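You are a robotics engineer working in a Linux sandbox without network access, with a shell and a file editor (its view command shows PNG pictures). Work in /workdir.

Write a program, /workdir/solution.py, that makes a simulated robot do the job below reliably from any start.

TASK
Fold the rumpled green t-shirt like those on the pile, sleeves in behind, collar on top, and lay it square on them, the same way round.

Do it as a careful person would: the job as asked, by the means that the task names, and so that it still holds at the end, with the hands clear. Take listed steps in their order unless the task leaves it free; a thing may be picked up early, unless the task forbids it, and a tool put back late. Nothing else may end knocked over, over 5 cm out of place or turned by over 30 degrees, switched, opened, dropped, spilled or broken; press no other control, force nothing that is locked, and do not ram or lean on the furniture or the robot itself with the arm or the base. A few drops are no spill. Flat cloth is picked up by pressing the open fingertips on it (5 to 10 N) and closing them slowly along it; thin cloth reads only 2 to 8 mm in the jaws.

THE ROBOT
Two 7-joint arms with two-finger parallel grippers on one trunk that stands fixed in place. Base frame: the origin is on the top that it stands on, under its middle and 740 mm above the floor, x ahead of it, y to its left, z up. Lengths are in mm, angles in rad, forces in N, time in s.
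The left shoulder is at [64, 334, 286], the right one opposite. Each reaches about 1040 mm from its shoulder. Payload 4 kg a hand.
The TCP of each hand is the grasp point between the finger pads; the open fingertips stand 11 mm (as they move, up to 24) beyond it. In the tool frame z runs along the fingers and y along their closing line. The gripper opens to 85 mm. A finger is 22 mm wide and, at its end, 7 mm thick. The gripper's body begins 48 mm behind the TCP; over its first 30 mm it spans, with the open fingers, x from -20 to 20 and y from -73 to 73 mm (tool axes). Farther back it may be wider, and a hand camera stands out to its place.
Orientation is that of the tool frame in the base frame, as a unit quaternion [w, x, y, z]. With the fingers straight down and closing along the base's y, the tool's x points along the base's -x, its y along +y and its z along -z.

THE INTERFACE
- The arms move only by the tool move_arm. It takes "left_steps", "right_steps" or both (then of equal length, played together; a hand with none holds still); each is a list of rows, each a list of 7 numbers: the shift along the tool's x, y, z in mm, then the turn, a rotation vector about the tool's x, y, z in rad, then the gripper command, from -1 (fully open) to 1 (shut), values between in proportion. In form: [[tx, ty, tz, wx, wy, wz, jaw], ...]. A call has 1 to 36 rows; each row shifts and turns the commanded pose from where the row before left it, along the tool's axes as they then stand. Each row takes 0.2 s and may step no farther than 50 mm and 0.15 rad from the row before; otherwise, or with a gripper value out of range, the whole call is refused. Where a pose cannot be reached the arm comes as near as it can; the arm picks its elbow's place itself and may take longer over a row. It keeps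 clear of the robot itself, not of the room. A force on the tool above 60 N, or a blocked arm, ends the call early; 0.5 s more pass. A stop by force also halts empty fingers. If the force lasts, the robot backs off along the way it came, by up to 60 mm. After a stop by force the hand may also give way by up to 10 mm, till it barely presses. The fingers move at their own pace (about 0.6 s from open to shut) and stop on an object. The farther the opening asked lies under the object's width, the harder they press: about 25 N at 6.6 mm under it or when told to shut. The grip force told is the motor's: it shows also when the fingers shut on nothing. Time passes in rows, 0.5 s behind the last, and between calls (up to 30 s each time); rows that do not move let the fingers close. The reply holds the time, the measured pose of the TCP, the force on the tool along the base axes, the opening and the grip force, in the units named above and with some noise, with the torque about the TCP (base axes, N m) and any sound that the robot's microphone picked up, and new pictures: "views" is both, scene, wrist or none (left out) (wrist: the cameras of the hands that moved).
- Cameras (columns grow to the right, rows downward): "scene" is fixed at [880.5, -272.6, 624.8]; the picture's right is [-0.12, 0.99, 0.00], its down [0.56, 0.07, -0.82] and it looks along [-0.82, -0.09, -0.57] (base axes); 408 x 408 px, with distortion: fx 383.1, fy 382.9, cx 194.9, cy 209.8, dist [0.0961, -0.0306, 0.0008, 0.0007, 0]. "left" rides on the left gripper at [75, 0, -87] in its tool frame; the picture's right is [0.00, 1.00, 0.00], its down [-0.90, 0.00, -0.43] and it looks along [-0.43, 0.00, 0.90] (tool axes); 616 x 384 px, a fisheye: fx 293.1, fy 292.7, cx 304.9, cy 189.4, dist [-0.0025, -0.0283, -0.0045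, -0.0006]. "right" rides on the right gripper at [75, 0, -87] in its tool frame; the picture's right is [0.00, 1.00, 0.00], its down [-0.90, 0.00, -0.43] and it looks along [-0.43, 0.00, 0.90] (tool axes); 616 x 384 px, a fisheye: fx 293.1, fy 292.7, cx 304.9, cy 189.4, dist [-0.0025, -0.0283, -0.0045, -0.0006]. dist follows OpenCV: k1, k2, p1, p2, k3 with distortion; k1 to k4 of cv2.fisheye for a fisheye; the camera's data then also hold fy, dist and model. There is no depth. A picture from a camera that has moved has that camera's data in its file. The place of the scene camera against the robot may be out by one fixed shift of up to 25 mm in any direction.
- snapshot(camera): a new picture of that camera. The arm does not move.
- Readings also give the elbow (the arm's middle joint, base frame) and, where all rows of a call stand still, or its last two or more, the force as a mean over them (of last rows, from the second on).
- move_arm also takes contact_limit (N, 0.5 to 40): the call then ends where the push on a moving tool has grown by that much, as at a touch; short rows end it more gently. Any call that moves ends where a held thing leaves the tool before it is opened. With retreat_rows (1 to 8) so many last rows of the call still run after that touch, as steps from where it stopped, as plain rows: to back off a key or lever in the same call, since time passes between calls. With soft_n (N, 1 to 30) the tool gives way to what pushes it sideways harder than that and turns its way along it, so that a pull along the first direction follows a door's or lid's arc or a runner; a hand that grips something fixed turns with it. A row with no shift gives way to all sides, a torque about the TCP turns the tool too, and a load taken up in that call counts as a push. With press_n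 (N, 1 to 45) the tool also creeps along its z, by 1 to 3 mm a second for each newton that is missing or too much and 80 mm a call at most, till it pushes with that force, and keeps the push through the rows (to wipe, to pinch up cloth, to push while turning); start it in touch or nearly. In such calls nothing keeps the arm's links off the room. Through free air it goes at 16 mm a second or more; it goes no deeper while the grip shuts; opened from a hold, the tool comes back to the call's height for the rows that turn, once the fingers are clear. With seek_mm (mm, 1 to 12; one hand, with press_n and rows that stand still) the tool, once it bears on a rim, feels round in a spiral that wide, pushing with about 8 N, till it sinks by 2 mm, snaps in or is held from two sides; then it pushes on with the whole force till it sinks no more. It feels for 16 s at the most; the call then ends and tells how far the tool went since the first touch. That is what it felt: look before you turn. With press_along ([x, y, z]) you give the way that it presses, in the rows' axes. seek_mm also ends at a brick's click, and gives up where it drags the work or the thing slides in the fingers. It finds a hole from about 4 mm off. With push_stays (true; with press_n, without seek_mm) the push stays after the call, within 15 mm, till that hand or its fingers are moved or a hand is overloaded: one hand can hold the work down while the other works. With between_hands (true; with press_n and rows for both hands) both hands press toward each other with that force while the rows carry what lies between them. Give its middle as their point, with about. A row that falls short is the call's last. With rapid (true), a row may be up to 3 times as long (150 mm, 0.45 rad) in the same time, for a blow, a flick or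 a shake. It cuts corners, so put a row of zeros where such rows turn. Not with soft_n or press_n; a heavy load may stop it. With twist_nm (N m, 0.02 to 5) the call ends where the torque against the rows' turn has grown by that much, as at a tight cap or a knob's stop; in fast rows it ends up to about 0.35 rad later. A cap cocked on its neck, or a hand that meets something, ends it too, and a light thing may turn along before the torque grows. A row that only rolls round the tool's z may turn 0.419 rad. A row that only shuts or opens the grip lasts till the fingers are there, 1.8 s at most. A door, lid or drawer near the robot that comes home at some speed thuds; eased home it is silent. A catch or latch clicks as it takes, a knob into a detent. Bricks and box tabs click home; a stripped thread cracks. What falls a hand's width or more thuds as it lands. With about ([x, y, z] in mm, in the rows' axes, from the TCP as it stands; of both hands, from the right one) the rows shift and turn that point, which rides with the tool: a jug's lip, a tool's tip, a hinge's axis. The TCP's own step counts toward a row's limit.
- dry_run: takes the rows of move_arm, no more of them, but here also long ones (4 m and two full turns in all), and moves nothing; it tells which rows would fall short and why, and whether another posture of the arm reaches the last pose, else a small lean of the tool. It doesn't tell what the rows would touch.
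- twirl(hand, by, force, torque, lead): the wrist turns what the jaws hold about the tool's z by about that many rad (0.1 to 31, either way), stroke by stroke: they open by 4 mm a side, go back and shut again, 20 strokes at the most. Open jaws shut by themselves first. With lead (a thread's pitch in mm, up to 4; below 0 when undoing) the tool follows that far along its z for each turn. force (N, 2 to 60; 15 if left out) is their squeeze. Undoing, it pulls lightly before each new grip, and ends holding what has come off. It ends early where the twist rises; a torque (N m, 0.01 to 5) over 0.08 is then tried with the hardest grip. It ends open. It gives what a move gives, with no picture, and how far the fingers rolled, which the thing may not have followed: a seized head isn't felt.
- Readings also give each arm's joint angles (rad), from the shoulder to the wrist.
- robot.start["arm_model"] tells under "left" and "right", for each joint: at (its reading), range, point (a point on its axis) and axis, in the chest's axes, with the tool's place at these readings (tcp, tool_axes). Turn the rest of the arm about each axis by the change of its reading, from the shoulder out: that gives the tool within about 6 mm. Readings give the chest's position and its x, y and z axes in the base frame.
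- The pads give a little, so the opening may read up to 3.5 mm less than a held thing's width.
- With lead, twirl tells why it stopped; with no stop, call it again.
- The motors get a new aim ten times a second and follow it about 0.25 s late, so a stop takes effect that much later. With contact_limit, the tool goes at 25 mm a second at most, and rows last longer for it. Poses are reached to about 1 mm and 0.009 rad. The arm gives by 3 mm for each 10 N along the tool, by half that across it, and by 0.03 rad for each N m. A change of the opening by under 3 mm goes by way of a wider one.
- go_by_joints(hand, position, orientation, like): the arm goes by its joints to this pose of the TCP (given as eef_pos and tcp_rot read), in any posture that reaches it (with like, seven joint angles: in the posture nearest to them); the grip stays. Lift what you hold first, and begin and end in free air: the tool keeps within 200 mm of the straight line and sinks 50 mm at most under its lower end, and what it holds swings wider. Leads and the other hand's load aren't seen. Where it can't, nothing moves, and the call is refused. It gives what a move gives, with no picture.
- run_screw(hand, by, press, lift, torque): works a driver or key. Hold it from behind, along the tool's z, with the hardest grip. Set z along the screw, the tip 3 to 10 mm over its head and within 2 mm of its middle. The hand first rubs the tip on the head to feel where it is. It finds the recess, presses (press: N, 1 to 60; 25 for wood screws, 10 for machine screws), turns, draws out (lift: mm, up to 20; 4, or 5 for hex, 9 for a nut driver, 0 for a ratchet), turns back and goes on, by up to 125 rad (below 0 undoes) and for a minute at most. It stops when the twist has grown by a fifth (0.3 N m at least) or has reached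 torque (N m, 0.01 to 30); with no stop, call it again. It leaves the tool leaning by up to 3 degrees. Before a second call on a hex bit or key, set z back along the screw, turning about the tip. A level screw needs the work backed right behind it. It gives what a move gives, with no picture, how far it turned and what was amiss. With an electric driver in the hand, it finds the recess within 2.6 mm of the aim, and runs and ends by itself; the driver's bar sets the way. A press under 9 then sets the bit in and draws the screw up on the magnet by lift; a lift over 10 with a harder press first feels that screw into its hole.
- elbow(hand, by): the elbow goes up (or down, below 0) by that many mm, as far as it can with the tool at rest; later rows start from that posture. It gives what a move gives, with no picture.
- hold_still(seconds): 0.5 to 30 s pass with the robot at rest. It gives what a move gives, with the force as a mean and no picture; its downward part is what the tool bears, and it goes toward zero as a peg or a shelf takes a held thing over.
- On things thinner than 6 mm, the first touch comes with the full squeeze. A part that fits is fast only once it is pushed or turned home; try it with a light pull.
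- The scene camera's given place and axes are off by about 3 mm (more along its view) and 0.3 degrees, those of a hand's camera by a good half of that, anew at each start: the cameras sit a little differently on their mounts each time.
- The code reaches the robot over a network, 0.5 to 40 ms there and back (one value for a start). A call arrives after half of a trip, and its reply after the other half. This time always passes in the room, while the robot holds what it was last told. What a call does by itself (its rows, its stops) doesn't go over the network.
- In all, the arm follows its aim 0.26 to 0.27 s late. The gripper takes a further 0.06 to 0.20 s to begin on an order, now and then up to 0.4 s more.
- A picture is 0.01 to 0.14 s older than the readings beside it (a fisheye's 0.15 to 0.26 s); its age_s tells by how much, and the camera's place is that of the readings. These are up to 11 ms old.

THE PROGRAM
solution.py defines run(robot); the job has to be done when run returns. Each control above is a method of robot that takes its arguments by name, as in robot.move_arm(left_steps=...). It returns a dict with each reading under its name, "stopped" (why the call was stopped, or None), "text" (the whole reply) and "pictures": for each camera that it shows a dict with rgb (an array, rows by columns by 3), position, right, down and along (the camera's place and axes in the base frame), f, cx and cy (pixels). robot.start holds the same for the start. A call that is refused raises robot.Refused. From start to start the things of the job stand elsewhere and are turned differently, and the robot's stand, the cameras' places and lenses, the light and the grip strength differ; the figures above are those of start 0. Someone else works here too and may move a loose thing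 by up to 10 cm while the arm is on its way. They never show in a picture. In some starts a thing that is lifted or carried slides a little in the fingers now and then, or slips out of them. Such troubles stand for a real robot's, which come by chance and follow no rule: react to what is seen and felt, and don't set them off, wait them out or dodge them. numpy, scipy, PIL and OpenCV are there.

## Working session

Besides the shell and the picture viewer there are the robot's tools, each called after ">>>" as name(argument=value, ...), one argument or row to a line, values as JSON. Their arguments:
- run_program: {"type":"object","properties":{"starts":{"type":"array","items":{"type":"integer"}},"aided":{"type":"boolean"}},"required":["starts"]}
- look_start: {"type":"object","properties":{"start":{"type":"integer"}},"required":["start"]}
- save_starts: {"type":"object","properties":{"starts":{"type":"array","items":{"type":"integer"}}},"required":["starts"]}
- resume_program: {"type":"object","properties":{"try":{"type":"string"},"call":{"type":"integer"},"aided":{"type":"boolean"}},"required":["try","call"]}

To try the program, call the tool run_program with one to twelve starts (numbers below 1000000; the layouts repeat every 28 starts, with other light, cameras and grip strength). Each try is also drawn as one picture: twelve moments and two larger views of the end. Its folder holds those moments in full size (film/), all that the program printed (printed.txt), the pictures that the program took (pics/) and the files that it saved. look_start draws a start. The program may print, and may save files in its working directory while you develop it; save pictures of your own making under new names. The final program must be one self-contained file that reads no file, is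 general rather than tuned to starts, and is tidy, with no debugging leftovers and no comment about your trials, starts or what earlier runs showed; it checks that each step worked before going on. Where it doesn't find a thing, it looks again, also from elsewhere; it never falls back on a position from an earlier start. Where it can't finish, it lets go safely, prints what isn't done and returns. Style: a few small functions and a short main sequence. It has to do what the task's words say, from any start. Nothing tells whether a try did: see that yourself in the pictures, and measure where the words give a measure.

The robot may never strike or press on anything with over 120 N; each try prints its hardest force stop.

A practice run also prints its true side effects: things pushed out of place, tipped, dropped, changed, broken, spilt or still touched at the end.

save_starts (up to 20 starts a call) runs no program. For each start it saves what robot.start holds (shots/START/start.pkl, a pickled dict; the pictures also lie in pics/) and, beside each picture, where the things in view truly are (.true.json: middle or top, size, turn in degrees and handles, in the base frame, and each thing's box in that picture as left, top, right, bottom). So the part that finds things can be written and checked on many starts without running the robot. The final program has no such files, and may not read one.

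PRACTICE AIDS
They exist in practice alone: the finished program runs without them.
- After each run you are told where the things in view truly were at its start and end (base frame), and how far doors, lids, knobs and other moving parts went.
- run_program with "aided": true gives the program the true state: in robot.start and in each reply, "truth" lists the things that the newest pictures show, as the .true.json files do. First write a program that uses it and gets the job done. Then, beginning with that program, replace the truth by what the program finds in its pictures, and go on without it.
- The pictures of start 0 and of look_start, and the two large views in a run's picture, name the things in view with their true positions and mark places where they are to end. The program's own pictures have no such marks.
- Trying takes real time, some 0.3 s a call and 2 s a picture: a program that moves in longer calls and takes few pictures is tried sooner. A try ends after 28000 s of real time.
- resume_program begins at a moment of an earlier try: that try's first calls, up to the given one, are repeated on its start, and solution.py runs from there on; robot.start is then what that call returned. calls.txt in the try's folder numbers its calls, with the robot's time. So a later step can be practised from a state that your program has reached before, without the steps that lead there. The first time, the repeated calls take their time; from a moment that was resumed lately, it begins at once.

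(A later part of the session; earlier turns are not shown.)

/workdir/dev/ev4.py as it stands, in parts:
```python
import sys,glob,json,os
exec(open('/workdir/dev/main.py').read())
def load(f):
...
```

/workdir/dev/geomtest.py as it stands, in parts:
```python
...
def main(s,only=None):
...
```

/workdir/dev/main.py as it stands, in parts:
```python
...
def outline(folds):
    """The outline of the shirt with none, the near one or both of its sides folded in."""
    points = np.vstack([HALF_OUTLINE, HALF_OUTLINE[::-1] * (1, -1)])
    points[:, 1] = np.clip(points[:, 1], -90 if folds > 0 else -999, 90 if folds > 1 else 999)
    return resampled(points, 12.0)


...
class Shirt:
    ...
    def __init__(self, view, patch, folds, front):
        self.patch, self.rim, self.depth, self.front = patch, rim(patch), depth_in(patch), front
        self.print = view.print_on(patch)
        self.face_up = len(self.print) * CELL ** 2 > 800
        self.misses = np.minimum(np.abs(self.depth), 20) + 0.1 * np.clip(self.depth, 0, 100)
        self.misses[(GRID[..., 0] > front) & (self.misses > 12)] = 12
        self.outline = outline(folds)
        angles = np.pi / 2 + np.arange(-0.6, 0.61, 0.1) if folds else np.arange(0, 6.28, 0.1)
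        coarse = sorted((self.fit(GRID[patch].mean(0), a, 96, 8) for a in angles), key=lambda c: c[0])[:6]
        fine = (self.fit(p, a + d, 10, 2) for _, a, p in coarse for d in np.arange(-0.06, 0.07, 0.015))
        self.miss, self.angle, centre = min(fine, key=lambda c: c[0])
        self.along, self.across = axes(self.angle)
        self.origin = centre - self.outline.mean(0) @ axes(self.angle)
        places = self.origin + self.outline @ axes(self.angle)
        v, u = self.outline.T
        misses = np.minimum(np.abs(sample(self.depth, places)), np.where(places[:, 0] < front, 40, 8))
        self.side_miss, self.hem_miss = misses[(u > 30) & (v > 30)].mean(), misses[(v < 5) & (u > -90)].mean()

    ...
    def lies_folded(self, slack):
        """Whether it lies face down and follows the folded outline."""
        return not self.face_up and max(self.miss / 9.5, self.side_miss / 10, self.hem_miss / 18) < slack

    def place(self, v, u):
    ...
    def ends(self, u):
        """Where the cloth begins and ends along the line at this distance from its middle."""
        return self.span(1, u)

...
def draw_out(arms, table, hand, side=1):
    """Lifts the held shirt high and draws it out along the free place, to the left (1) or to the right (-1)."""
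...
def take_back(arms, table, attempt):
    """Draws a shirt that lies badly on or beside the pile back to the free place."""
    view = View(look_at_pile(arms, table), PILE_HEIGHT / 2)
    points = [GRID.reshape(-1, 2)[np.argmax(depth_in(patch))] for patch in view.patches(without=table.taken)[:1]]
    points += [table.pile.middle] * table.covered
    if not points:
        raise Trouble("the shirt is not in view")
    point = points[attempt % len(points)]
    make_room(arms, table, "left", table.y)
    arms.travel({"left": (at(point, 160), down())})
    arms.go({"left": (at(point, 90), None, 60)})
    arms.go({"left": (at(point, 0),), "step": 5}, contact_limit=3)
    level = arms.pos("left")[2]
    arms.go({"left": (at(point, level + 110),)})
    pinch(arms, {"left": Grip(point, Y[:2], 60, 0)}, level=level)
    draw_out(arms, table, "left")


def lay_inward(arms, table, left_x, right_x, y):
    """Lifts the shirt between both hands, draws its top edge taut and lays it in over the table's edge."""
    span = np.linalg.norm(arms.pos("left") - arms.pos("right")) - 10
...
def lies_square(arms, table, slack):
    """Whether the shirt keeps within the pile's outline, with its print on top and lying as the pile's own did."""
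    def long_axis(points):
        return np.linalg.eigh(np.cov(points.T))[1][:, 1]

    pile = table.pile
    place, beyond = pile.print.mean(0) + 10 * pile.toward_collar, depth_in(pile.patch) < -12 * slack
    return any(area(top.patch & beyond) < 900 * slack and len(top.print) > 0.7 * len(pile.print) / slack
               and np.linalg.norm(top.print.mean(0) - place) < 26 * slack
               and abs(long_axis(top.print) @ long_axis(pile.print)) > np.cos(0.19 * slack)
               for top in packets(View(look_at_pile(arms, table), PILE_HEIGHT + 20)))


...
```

View /tmp/m1.png

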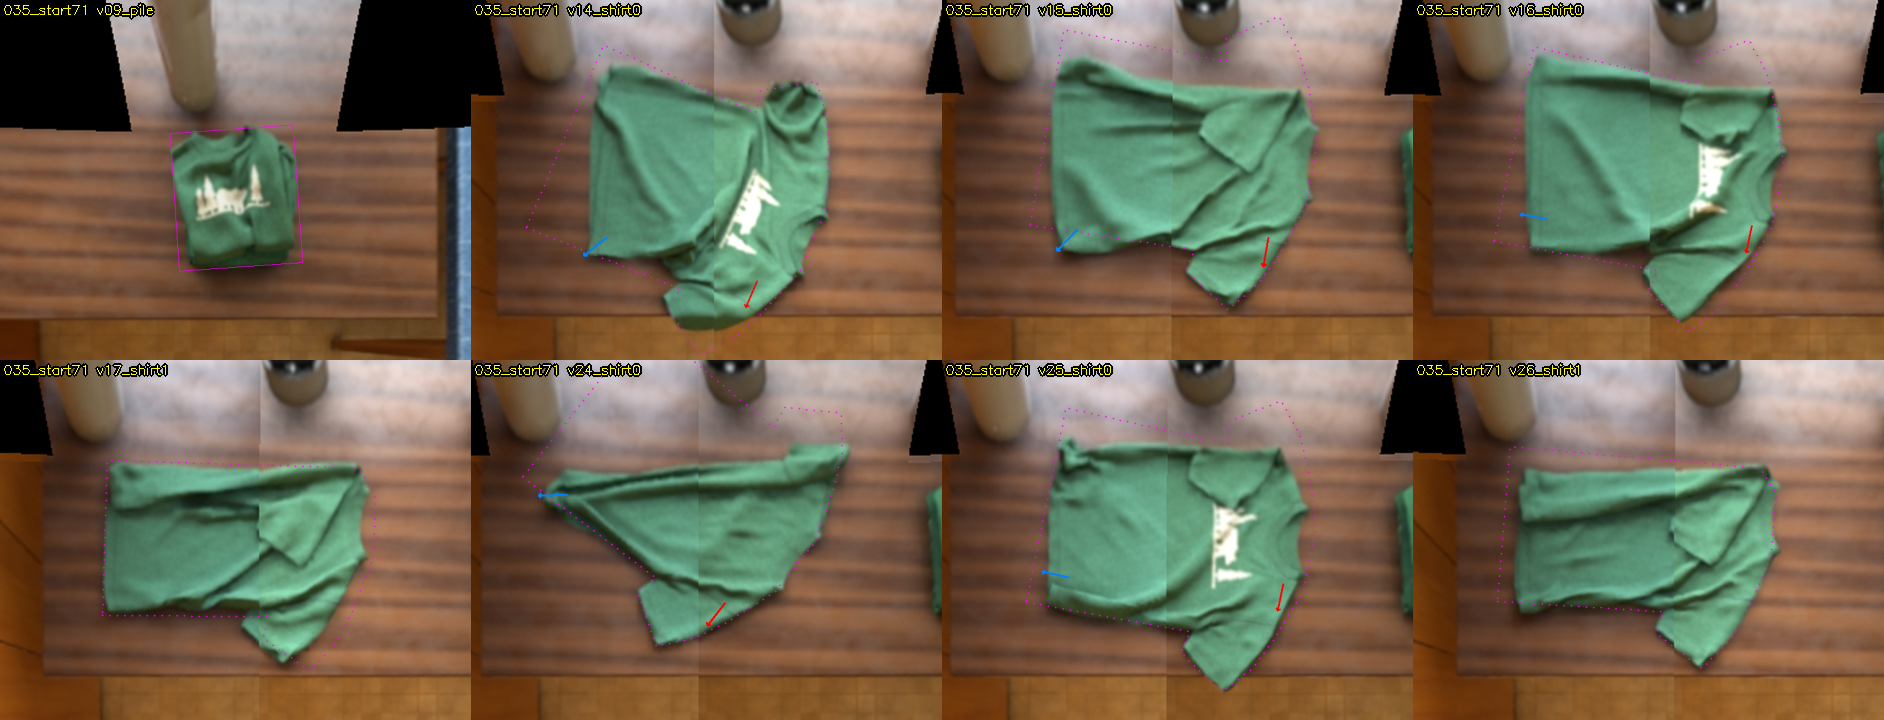

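View /tmp/m2.png

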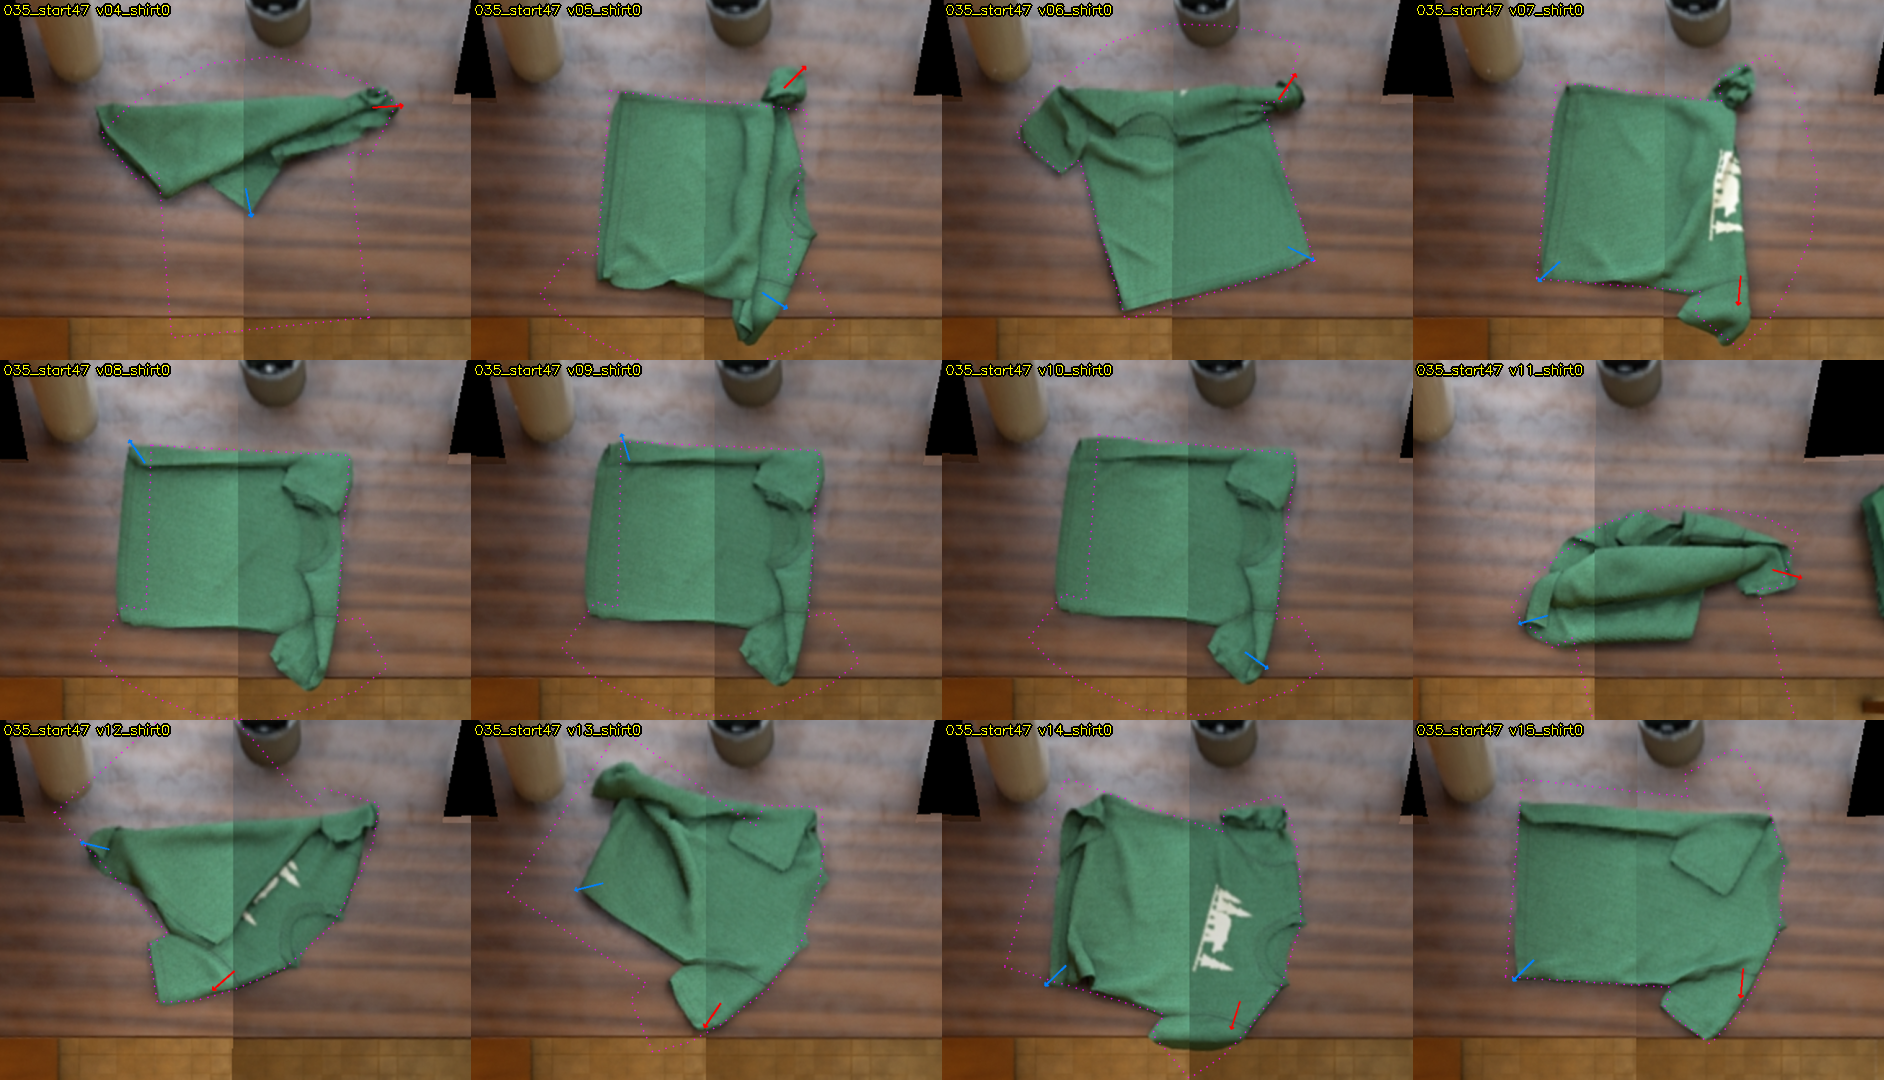

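```bash
cd /workdir; grep -H "shirt1\|shirt2" runs/03[0-5]_start*/printed.txt | sed 's/runs\///; s/\/printed.txt:/ /; s/ l(.*//; s/\[[0-9]*\] //g; s/v[0-9]*_pile.*//' | awk '{print}' | cut -c1-170
```

```text
030_start45 v06_shirt1 110k miss 5.0/5/6 ang 92 print 0  -> fold_far_side
030_start45 v07_shirt2 75k miss 4.3/3/4 ang 94 print 0  -> lay_on_pile
030_start50 v06_shirt1 113k miss 4.6/5/3 ang 92 print 0  -> fold_far_side
030_start50 v07_shirt2 75k miss 4.5/4/5 ang 94 print 0  -> lay_on_pile
030_start53 v09_shirt1 114k miss 6.4/7/7 ang 90 print 0  -> fold_far_side
030_start53 v10_shirt2 75k miss 4.5/4/5 ang 99 print 0  -> lay_on_pile
030_start88 v09_shirt1 112k miss 5.4/6/4 ang 97 print 0  -> fold_far_side
030_start88 v10_shirt2 74k miss 4.9/4/4 ang 97 print 0  -> lay_on_pile
031_start45 v02_shirt2 75k miss 4.3/3/4 ang 94 print 0
032_start45 v02_shirt2 75k miss 4.3/3/4 ang 93 print 0
033_start112 v08_shirt1 111k miss 6.0/4/7 ang 88 print 0  -> fold_far_side
033_start112 v09_shirt2 76k miss 4.4/3/5 ang 92 print 0  -> lay_on_pile
033_start36 v06_shirt1 113k miss 6.3/9/6 ang 92 print 0  -> fold_far_side
033_start36 v07_shirt2 76k miss 4.1/3/4 ang 92 print 0  -> lay_on_pile
033_start42 v08_shirt1 117k miss 5.9/4/3 ang 88 print 0  -> fold_far_side
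033_start42 v09_shirt2 77k miss 3.9/4/5 ang 92 print 0  -> lay_on_pile
033_start55 v08_shirt1 116k miss 6.7/10/6 ang 92 print 0  -> fold_far_side
033_start55 v09_shirt2 77k miss 4.7/5/5 ang 93 print 0  -> lay_on_pile
033_start66 v06_shirt1 115k miss 5.5/8/4 ang 92 print 0  -> fold_far_side
033_start66 v07_shirt2 76k miss 4.2/4/3 ang 95 print 0  -> lay_on_pile
033_start76 v09_shirt1 117k miss 6.7/7/3 ang 90 print 0  -> fold_far_side
033_start76 v10_shirt2 76k miss 4.7/4/8 ang 97 print 0  -> lay_on_pile
033_start82 v10_shirt1 117k miss 6.5/8/5 ang 92 print 0  -> fold_far_side
033_start82 v11_shirt2 78k miss 4.4/5/5 ang 93 print 0  -> lay_on_pile
034_start29 v08_shirt1 112k miss 6.6/5/5 ang 87 print 0  -> fold_far_side
034_start29 v09_shirt2 75k miss 4.8/4/5 ang 89 print 0  -> lay_on_pile
034_start30 v07_shirt1 113k miss 4.8/6/5 ang 89 print 0  -> fold_far_side
034_start30 v08_shirt2 76k miss 4.8/5/3 ang 88 print 0  -> lay_on_pile
034_start30 v16_shirt1 111k miss 7.0/6/7 ang 87 print 0  -> fold_far_side
034_start30 v17_shirt2 76k miss 5.9/4/8 ang 92 print 0  -> lay_on_pile
034_start33 v19_shirt1 93k miss 11.4/3/28 ang 65 print 0v20_shirt0 93k miss 12.2/3/28 ang 65 print 0  -> turn_over
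034_start35 v10_shirt1 113k miss 5.8/6/6 ang 90 print 0  -> fold_far_side
034_start35 v11_shirt2 75k miss 5.2/4/6 ang 92 print 0  -> lay_on_pile
034_start41 v06_shirt1 114k miss 6.1/9/7 ang 92 print 0  -> fold_far_side
034_start41 v07_shirt2 76k miss 5.6/3/4 ang 89 print 0  -> lay_on_pile
034_start41 v15_shirt1 114k miss 6.8/8/8 ang 90 print 0  -> fold_far_side
034_start41 v16_shirt2 78k miss 6.4/4/6 ang 91 print 0  -> lay_on_pile
034_start72 v11_shirt1 116k miss 5.3/5/3 ang 90 print 0  -> fold_far_side
034_start72 v12_shirt2 75k miss 4.7/4/3 ang 90 print 0  -> lay_on_pile
034_start77 v07_shirt1 113k miss 4.9/5/4 ang 88 print 0  -> fold_far_side
034_start77 v08_shirt2 74k miss 5.1/4/4 ang 87 print 0  -> lay_on_pile
034_start77 v18_shirt1 108k miss 8.2/6/10 ang 85 print 0  -> fold_far_side
034_start77 v19_shirt2 74k miss 6.1/4/8 ang 90 print 0  -> lay_on_pile
034_start80 v08_shirt1 114k miss 6.7/5/6 ang 91 print 0  -> fold_far_side
034_start80 v09_shirt2 74k miss 5.5/6/6 ang 93 print 0  -> lay_on_pile
035_start108 v07_shirt1 116k miss 5.7/6/3 ang 93 print 0  -> fold_far_side
035_start108 v08_shirt2 75k miss 5.6/5/3 ang 92 print 0  -> lay_on_pile
035_start39 v06_shirt1 111k miss 5.3/6/6 ang 89 print 0  -> fold_far_side
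035_start39 v07_shirt2 72k miss 6.4/4/6 ang 91 print 0  -> lay_on_pile
035_start46 v06_shirt1 109k miss 6.9/5/8 ang 88 print 0  -> fold_far_side
035_start46 v07_shirt2 75k miss 3.9/3/4 ang 92 print 0  -> lay_on_pile
035_start47 v17_shirt1 111k miss 5.0/5/4 ang 89 print 0  -> fold_far_side
035_start47 v18_shirt2 76k miss 5.4/4/6 ang 93 print 0  -> lay_on_pile
035_start51 v07_shirt1 114k miss 4.7/5/4 ang 89 print 0  -> fold_far_side
035_start51 v08_shirt2 72k miss 5.9/5/4 ang 87 print 0  -> lay_on_pile
035_start51 v17_shirt1 108k miss 6.7/6/6 ang 87 print 0  -> fold_far_side
035_start51 v18_shirt2 73k miss 6.0/4/6 ang 88 print 0  -> lay_on_pile
035_start61 v06_shirt1 111k miss 5.3/6/3 ang 90 print 0  -> fold_far_side
035_start61 v07_shirt2 75k miss 4.7/4/4 ang 91 print 0  -> lay_on_pile
035_start71 v06_shirt1 111k miss 6.2/6/9 ang 93 print 0  -> fold_far_side
035_start71 v07_shirt2 72k miss 5.7/3/4 ang 91 print 0  -> lay_on_pile
035_start71 v17_shirt1 102k miss 10.7/19/5 ang 88 print 0v18_shirt0 102k miss 12.3/14/15 ang 273 print 0  -> drag_back r(192,78) w5.7
035_start71 v26_shirt1 98k miss 10.7/4/26 ang 85 print 0v27_shirt0 98k miss 12.7/14/4 ang 0 print 0  -> drag_back r(181,65) w3.7
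035_start93 v06_shirt1 113k miss 4.6/5/5 ang 92 print 0  -> fold_far_side
035_start93 v07_shirt2 72k miss 6.4/8/5 ang 92 print 0  -> lay_on_pile
```

```bash
cd /workdir; python3 - <<'E'
s=open('dev/main.py').read()
def rep(a,b):
    global s
    assert s.count(a)==1,(a,s.count(a))
    s=s.replace(a,b)
rep("""        self.outline = outline(folds)
""","""        self.folds, self.outline = folds, outline(folds)
""")
rep("""        return not self.face_up and max(self.miss / 9.5, self.side_miss / 10, self.hem_miss / 18) < slack
""","""        limits = slack * np.array((11, 20, 28) if self.folds == 1 else (9.5, 10, 18))
        return not self.face_up and all(np.array([self.miss, self.side_miss, self.hem_miss]) < limits)
""")
rep("len(top.print) > 0.7 * len(pile.print) / slack","len(top.print) > 0.5 * len(pile.print) / slack")
rep("place) < 26 * slack","place) < 28 * slack")
rep("np.cos(0.19 * slack)","np.cos(0.24 * slack)")
open('dev/main.py','w').write(s)
E
cat dev/ev4.py; cat dev/ev.py; python3 dev/ev4.py runs/03[345]_start* 2>&1 | tail -40
```

```text
import sys,glob,json,os
exec(open('/workdir/dev/main.py').read())
def load(f):
    d=json.load(open(f[:-4]+'.json')); d={k:np.array(v) if isinstance(v,list) else v for k,v in d.items()}; d['rgb']=cv2.imread(f)[...,::-1].copy(); return d
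def ax(p): return angle_of(np.linalg.eigh(np.cov(p.T))[1][:,1])
for r in sys.argv[1:]:
    fs=sorted(glob.glob(r+'/pics/*_left.png'))
    hi=[f for f in fs if os.path.exists(f.replace('left','right')) and not os.path.exists(f.replace('left','scene'))]
    for i in range(4,len(hi)-1):
        if len([f for f in fs if hi[i]<f<hi[i+1]])<8: continue
        pile=packets(View([load(hi[i])],PILE_HEIGHT))[0]; top=packets(View([load(hi[i+1])],PILE_HEIGHT+20))[0]; d=depth_in(pile.patch); A=np.array([-pile.toward_collar,heading(angle_of(-pile.toward_collar)+np.pi/2)])
        print('%-14s over %2.0f area>8 %4.0f >12 %4.0f >16 %4.0f'%(r[5:],-d[top.patch].min(),*[area(top.patch&(d<-k)) for k in (8,12,16)]),'shift',((top.print.mean(0)-pile.print.mean(0))@A.T).round(),'turn %.1f'%np.degrees(wrap(2*(ax(top.print)-ax(pile.print)))/2),'%.2f'%(len(top.print)/len(pile.print)))
# final packets in the pile's frame: before | after ; python3 dev/ev.py out.png runs...
import sys,glob,json; sys.path.insert(0,'/workdir/dev')
exec(open('/workdir/dev/main.py').read())
def load(f):
    d=json.load(open(f[:-4]+'.json')); d={k:np.array(v) if isinstance(v,list) else v for k,v in d.items()}; d['rgb']=cv2.imread(f)[...,::-1].copy(); return d
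def ortho(p,mid,ang,z,R=170,k=1.2):
    g=np.stack(np.mgrid[-R:R:1/k,-R:R:1/k],-1); P=mid+g[...,:1]*heading(ang)+g[...,1:]*heading(ang+np.pi/2)
    u,v,s=pixels(p,np.dstack([P,np.full(P.shape[:2],z)])); return cv2.remap(p['rgb'],u,v,cv2.INTER_CUBIC)
def ax(p): return angle_of(np.linalg.eigh(np.cov(p.T))[1][:,1])
tiles=[]; CUT=5
for r in sys.argv[2:]:
    fs=[f for f in sorted(glob.glob(r+'/pics/*_left.png'))]
    import os; hi=[f for f in fs if os.path.exists(f.replace('left','right')) and not os.path.exists(f.replace('left','scene'))]
    hi=hi[:len(hi)-CUT*('Not done' in open(r+'/printed.txt').read())]; a,b=load(hi[-2]),load(hi[-1])
    pile=packets(View([a],PILE_HEIGHT))[0]; tops=packets(View([b],PILE_HEIGHT+20))
    ang=angle_of(-pile.toward_collar); A=np.array([heading(ang),heading(ang+np.pi/2)])
    if tops:
        top=tops[0]
        print(r[5:],'turn %.1f'%np.degrees(wrap(2*(ax(top.print)-ax(pile.print)))/2),'pile print turn %.1f'%np.degrees(wrap(2*(ax(pile.print)-ang-np.pi/2))/2),'print shift',((top.print.mean(0)-pile.print.mean(0))@A.T).round(),'extent',[np.percentile((GRID[p.patch]-pile.middle)@A.T,[0.5,99.5],axis=0).T.round().tolist() for p in (pile,top)],'%.2f'%(len(top.print)/len(pile.print)),'overhang %.0f'%-sample(depth_in(pile.patch),rim(top.patch)).min())
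    ims=[ortho(a,pile.middle,ang,PILE_HEIGHT),ortho(b,pile.middle,ang,PILE_HEIGHT+22)]
    for im in ims: cv2.rectangle(im,(int((170-94)*1.2),int((170-114)*1.2)),(int((170+94)*1.2),int((170+114)*1.2)),(255,0,255),1)
    t=np.vstack(ims).copy(); cv2.putText(t,r[5:],(4,14),0,0.5,(255,255,0),1); tiles.append(t)
cv2.imwrite(sys.argv[1],np.hstack(tiles)[...,::-1])
033_start112   over 36 area>8 4604 >12 3728 >16 2944 shift [-33.  13.] turn -3.1 0.90
033_start36    over 10 area>8   56 >12    0 >16    0 shift [-11. -11.] turn 1.5 0.93
033_start42    over  6 area>8    0 >12    0 >16    0 shift [ 8. -4.] turn 5.0 0.97
033_start55    over 14 area>8  328 >12   32 >16    0 shift [5. 3.] turn 9.5 0.96
033_start66    over  8 area>8    0 >12    0 >16    0 shift [-4. -3.] turn -5.1 1.03
033_start76    over 30 area>8 3148 >12 2448 >16 1828 shift [1. 9.] turn -1.3 1.00
033_start82    over 16 area>8 1048 >12  112 >16    0 shift [-17.   6.] turn -1.8 1.04
034_start29    over 10 area>8   48 >12    0 >16    0 shift [-9. 12.] turn 6.1 0.89
034_start30    over 31 area>8 2560 >12 1860 >16 1184 shift [-3. -6.] turn -1.2 0.99
034_start30    over 18 area>8  204 >12   72 >16   16 shift [-8.  5.] turn 6.0 1.15
034_start35    over 10 area>8   60 >12    0 >16    0 shift [-1. 19.] turn 4.9 0.99
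034_start41    over 12 area>8  128 >12    0 >16    0 shift [-6. -2.] turn -0.8 0.99
034_start41    over 13 area>8  348 >12    4 >16    0 shift [-15.   5.] turn -2.0 0.94
034_start72    over 11 area>8  120 >12    0 >16    0 shift [-4.  6.] turn -3.5 1.02
034_start77    over  9 area>8   12 >12    0 >16    0 shift [-5.  0.] turn -3.2 1.02
034_start77    over 13 area>8  140 >12   16 >16    0 shift [-0.  7.] turn 2.6 1.07
034_start80    over 34 area>8  792 >12  472 >16  352 shift [-4.  5.] turn 5.8 0.96
035_start108   over  8 area>8    0 >12    0 >16    0 shift [-0. -7.] turn -0.3 1.06
035_start39    over 16 area>8  284 >12   84 >16    8 shift [-12. -14.] turn -3.5 0.94
035_start46    over  7 area>8    0 >12    0 >16    0 shift [-10.  -1.] turn -1.1 1.01
035_start47    over 12 area>8   92 >12    0 >16    0 shift [-5.  8.] turn 3.0 1.05
035_start51    over  9 area>8   12 >12    0 >16    0 shift [1. 6.] turn -6.4 0.63
035_start51    over 12 area>8  244 >12    0 >16    0 shift [-9. 11.] turn 1.0 0.60
035_start61    over 20 area>8  468 >12  172 >16   36 shift [-14.   4.] turn 8.2 1.04
035_start71    over 15 area>8  368 >12   56 >16    0 shift [-23.  -4.] turn 11.1 0.91
035_start93    over  8 area>8    0 >12    0 >16    0 shift [-5. -6.] turn -1.0 0.90
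```

```bash
cd /workdir; python3 - <<'E'
s=open('dev/main.py').read()
a="""    draw_out(arms, table, "left")


def lay_inward"""
assert s.count(a)==1
s=s.replace(a,"""    draw_out(arms, table, "left")
    table.covered = False


def lay_inward""")
open('dev/main.py','w').write(s)
E
cp dev/main.py dev/main_036.py; cp dev/main.py solution.py; python3 -c "import runpy; runpy.run_path('solution.py')" && echo ok; awk 'length>120' solution.py | wc -l; python3 -m pyflakes solution.py 2>&1 | head
```

```text
ok
0
python3.13: No module named pyflakes
```

>>> run_program(
  starts=[116,138,118,120,124,129,132,136,114,119,127,133],
)

```text
start 116: the program ran to its end; ended at 294 s after 103 calls; force stops 0; side effects: none; picture: runs/036_start116/film.png
truly, at the start (base frame, mm): green t-shirt middle [245.0, -87.0, 26.0]
truly, at the end (base frame, mm): green t-shirt middle [136.0, 526.0, 56.0]
Looking again: the pile is not in view
Done: the shirt lies folded on the pile.

start 138: the program ran to its end; ended at 303 s after 103 calls; force stops 0; side effects: none; picture: runs/036_start138/film.png
truly, at the start (base frame, mm): green t-shirt middle [267.0, -41.0, 26.0]
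truly, at the end (base frame, mm): green t-shirt middle [168.0, 543.0, 56.0]
Looking again: the pile is not in view
Done: the shirt lies folded on the pile.

start 118: the program ran to its end; ended at 404 s after 135 calls; force stops 0; side effects: none; picture: runs/036_start118/film.png
truly, at the start (base frame, mm): green t-shirt middle [250.0, -398.0, 26.0]
truly, at the end (base frame, mm): green t-shirt middle [213.0, 156.0, 56.0]
Done: the shirt lies folded on the pile.

start 120: the program ran to its end; ended at 965 s after 319 calls; force stops 0; side effects: none; picture: runs/036_start120/film.png
truly, at the start (base frame, mm): green t-shirt middle [274.0, -484.0, 26.0]
truly, at the end (base frame, mm): green t-shirt middle [224.0, 143.0, 56.0]
Looking again: stopped in row 21 (right hand): the held thing left the tool; the commanded pose is now the measured one
Done: the shirt lies folded on the pile.

start 124: the program ran to its end; ended at 569 s after 201 calls; force stops 0; side effects: none; picture: runs/036_start124/film.png
truly, at the start (base frame, mm): green t-shirt middle [280.0, -474.0, 26.0]; folded green t-shirt middle [276.0, 144.0, 31.0], turned 65.0 degrees; folded green t-shirt middle [267.0, 140.0, 10.0], turned 62.0 degrees
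truly, at the end (base frame, mm): green t-shirt middle [286.0, 139.0, 55.0]; folded green t-shirt middle [276.0, 144.0, 31.0], turned 65.0 degrees; folded green t-shirt middle [267.0, 140.0, 10.0], turned 62.0 degrees
Looking again: stopped in row 13 (right hand): the arm was blocked (hand on something outside); the commanded pose is now the measured one
Looking again: the fingers caught too little cloth
Looking again: the fingers caught too little cloth
Looking again: the fingers caught too little cloth
Done: the shirt lies folded on the pile.

start 129: the program ran to its end; ended at 290 s after 99 calls; force stops 0; side effects: none; picture: runs/036_start129/film.png
truly, at the start (base frame, mm): green t-shirt middle [363.0, -413.0, 26.0]; folded green t-shirt middle [335.0, 75.0, 31.0], turned 84.0 degrees; folded green t-shirt middle [325.0, 78.0, 10.0], turned 81.0 degrees
truly, at the end (base frame, mm): green t-shirt middle [335.0, 82.0, 57.0]; folded green t-shirt middle [335.0, 75.0, 31.0], turned 84.0 degrees; folded green t-shirt middle [325.0, 78.0, 10.0], turned 81.0 degrees
Done: the shirt lies folded on the pile.

start 132: the program ran to its end; ended at 436 s after 147 calls; force stops 0; side effects: none; picture: runs/036_start132/film.png
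truly, at the start (base frame, mm): green t-shirt middle [286.0, -387.0, 26.0]; folded green t-shirt middle [231.0, 119.0, 31.0], turned 70.0 degrees
truly, at the end (base frame, mm): green t-shirt middle [239.0, 117.0, 56.0]; folded green t-shirt middle [231.0, 119.0, 31.0], turned 70.0 degrees
Done: the shirt lies folded on the pile.

start 136: the program ran to its end; ended at 291 s after 99 calls; force stops 0; side effects: none; picture: runs/036_start136/film.png
truly, at the start (base frame, mm): green t-shirt middle [261.0, -51.0, 26.0]
truly, at the end (base frame, mm): green t-shirt middle [233.0, 523.0, 58.0]; folded green t-shirt middle [231.0, 528.0, 31.0], turned 118.0 degrees
Done: the shirt lies folded on the pile.

start 114: the program ran to its end; ended at 509 s after 171 calls; force stops 0; side effects: none; picture: runs/036_start114/film.png
truly, at the start (base frame, mm): green t-shirt middle [271.0, -174.0, 26.0]
truly, at the end (base frame, mm): green t-shirt middle [324.0, 452.0, 55.0]; folded green t-shirt middle [316.0, 454.0, 31.0], turned 101.0 degrees; folded green t-shirt middle [305.0, 442.0, 10.0], turned 98.0 degrees
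Done: the shirt lies folded on the pile.

start 119: the program ran to its end; ended at 282 s after 99 calls; force stops 0; side effects: none; picture: runs/036_start119/film.png
truly, at the start (base frame, mm): green t-shirt middle [287.0, -140.0, 26.0]
truly, at the end (base frame, mm): green t-shirt middle [310.0, 459.0, 56.0]; folded green t-shirt middle [303.0, 457.0, 31.0], turned 83.0 degrees; folded green t-shirt middle [294.0, 461.0, 10.0], turned 80.0 degrees
Done: the shirt lies folded on the pile.

start 127: the program ran to its end; ended at 310 s after 111 calls; force stops 0; side effects: none; picture: runs/036_start127/film.png
truly, at the start (base frame, mm): green t-shirt middle [246.0, -141.0, 26.0]
truly, at the end (base frame, mm): green t-shirt middle [297.0, 410.0, 57.0]; folded green t-shirt middle [289.0, 406.0, 31.0], turned 94.0 degrees; folded green t-shirt middle [277.0, 399.0, 10.0], turned 92.0 degrees
Done: the shirt lies folded on the pile.

start 133: the program ran to its end; ended at 764 s after 264 calls; force stops 0; side effects: none; picture: runs/036_start133/film.png
truly, at the start (base frame, mm): green t-shirt middle [272.0, -133.0, 26.0]
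truly, at the end (base frame, mm): green t-shirt middle [238.0, 549.0, 55.0]; folded green t-shirt middle [231.0, 550.0, 31.0], turned 75.0 degrees
Done: the shirt lies folded on the pile.
```

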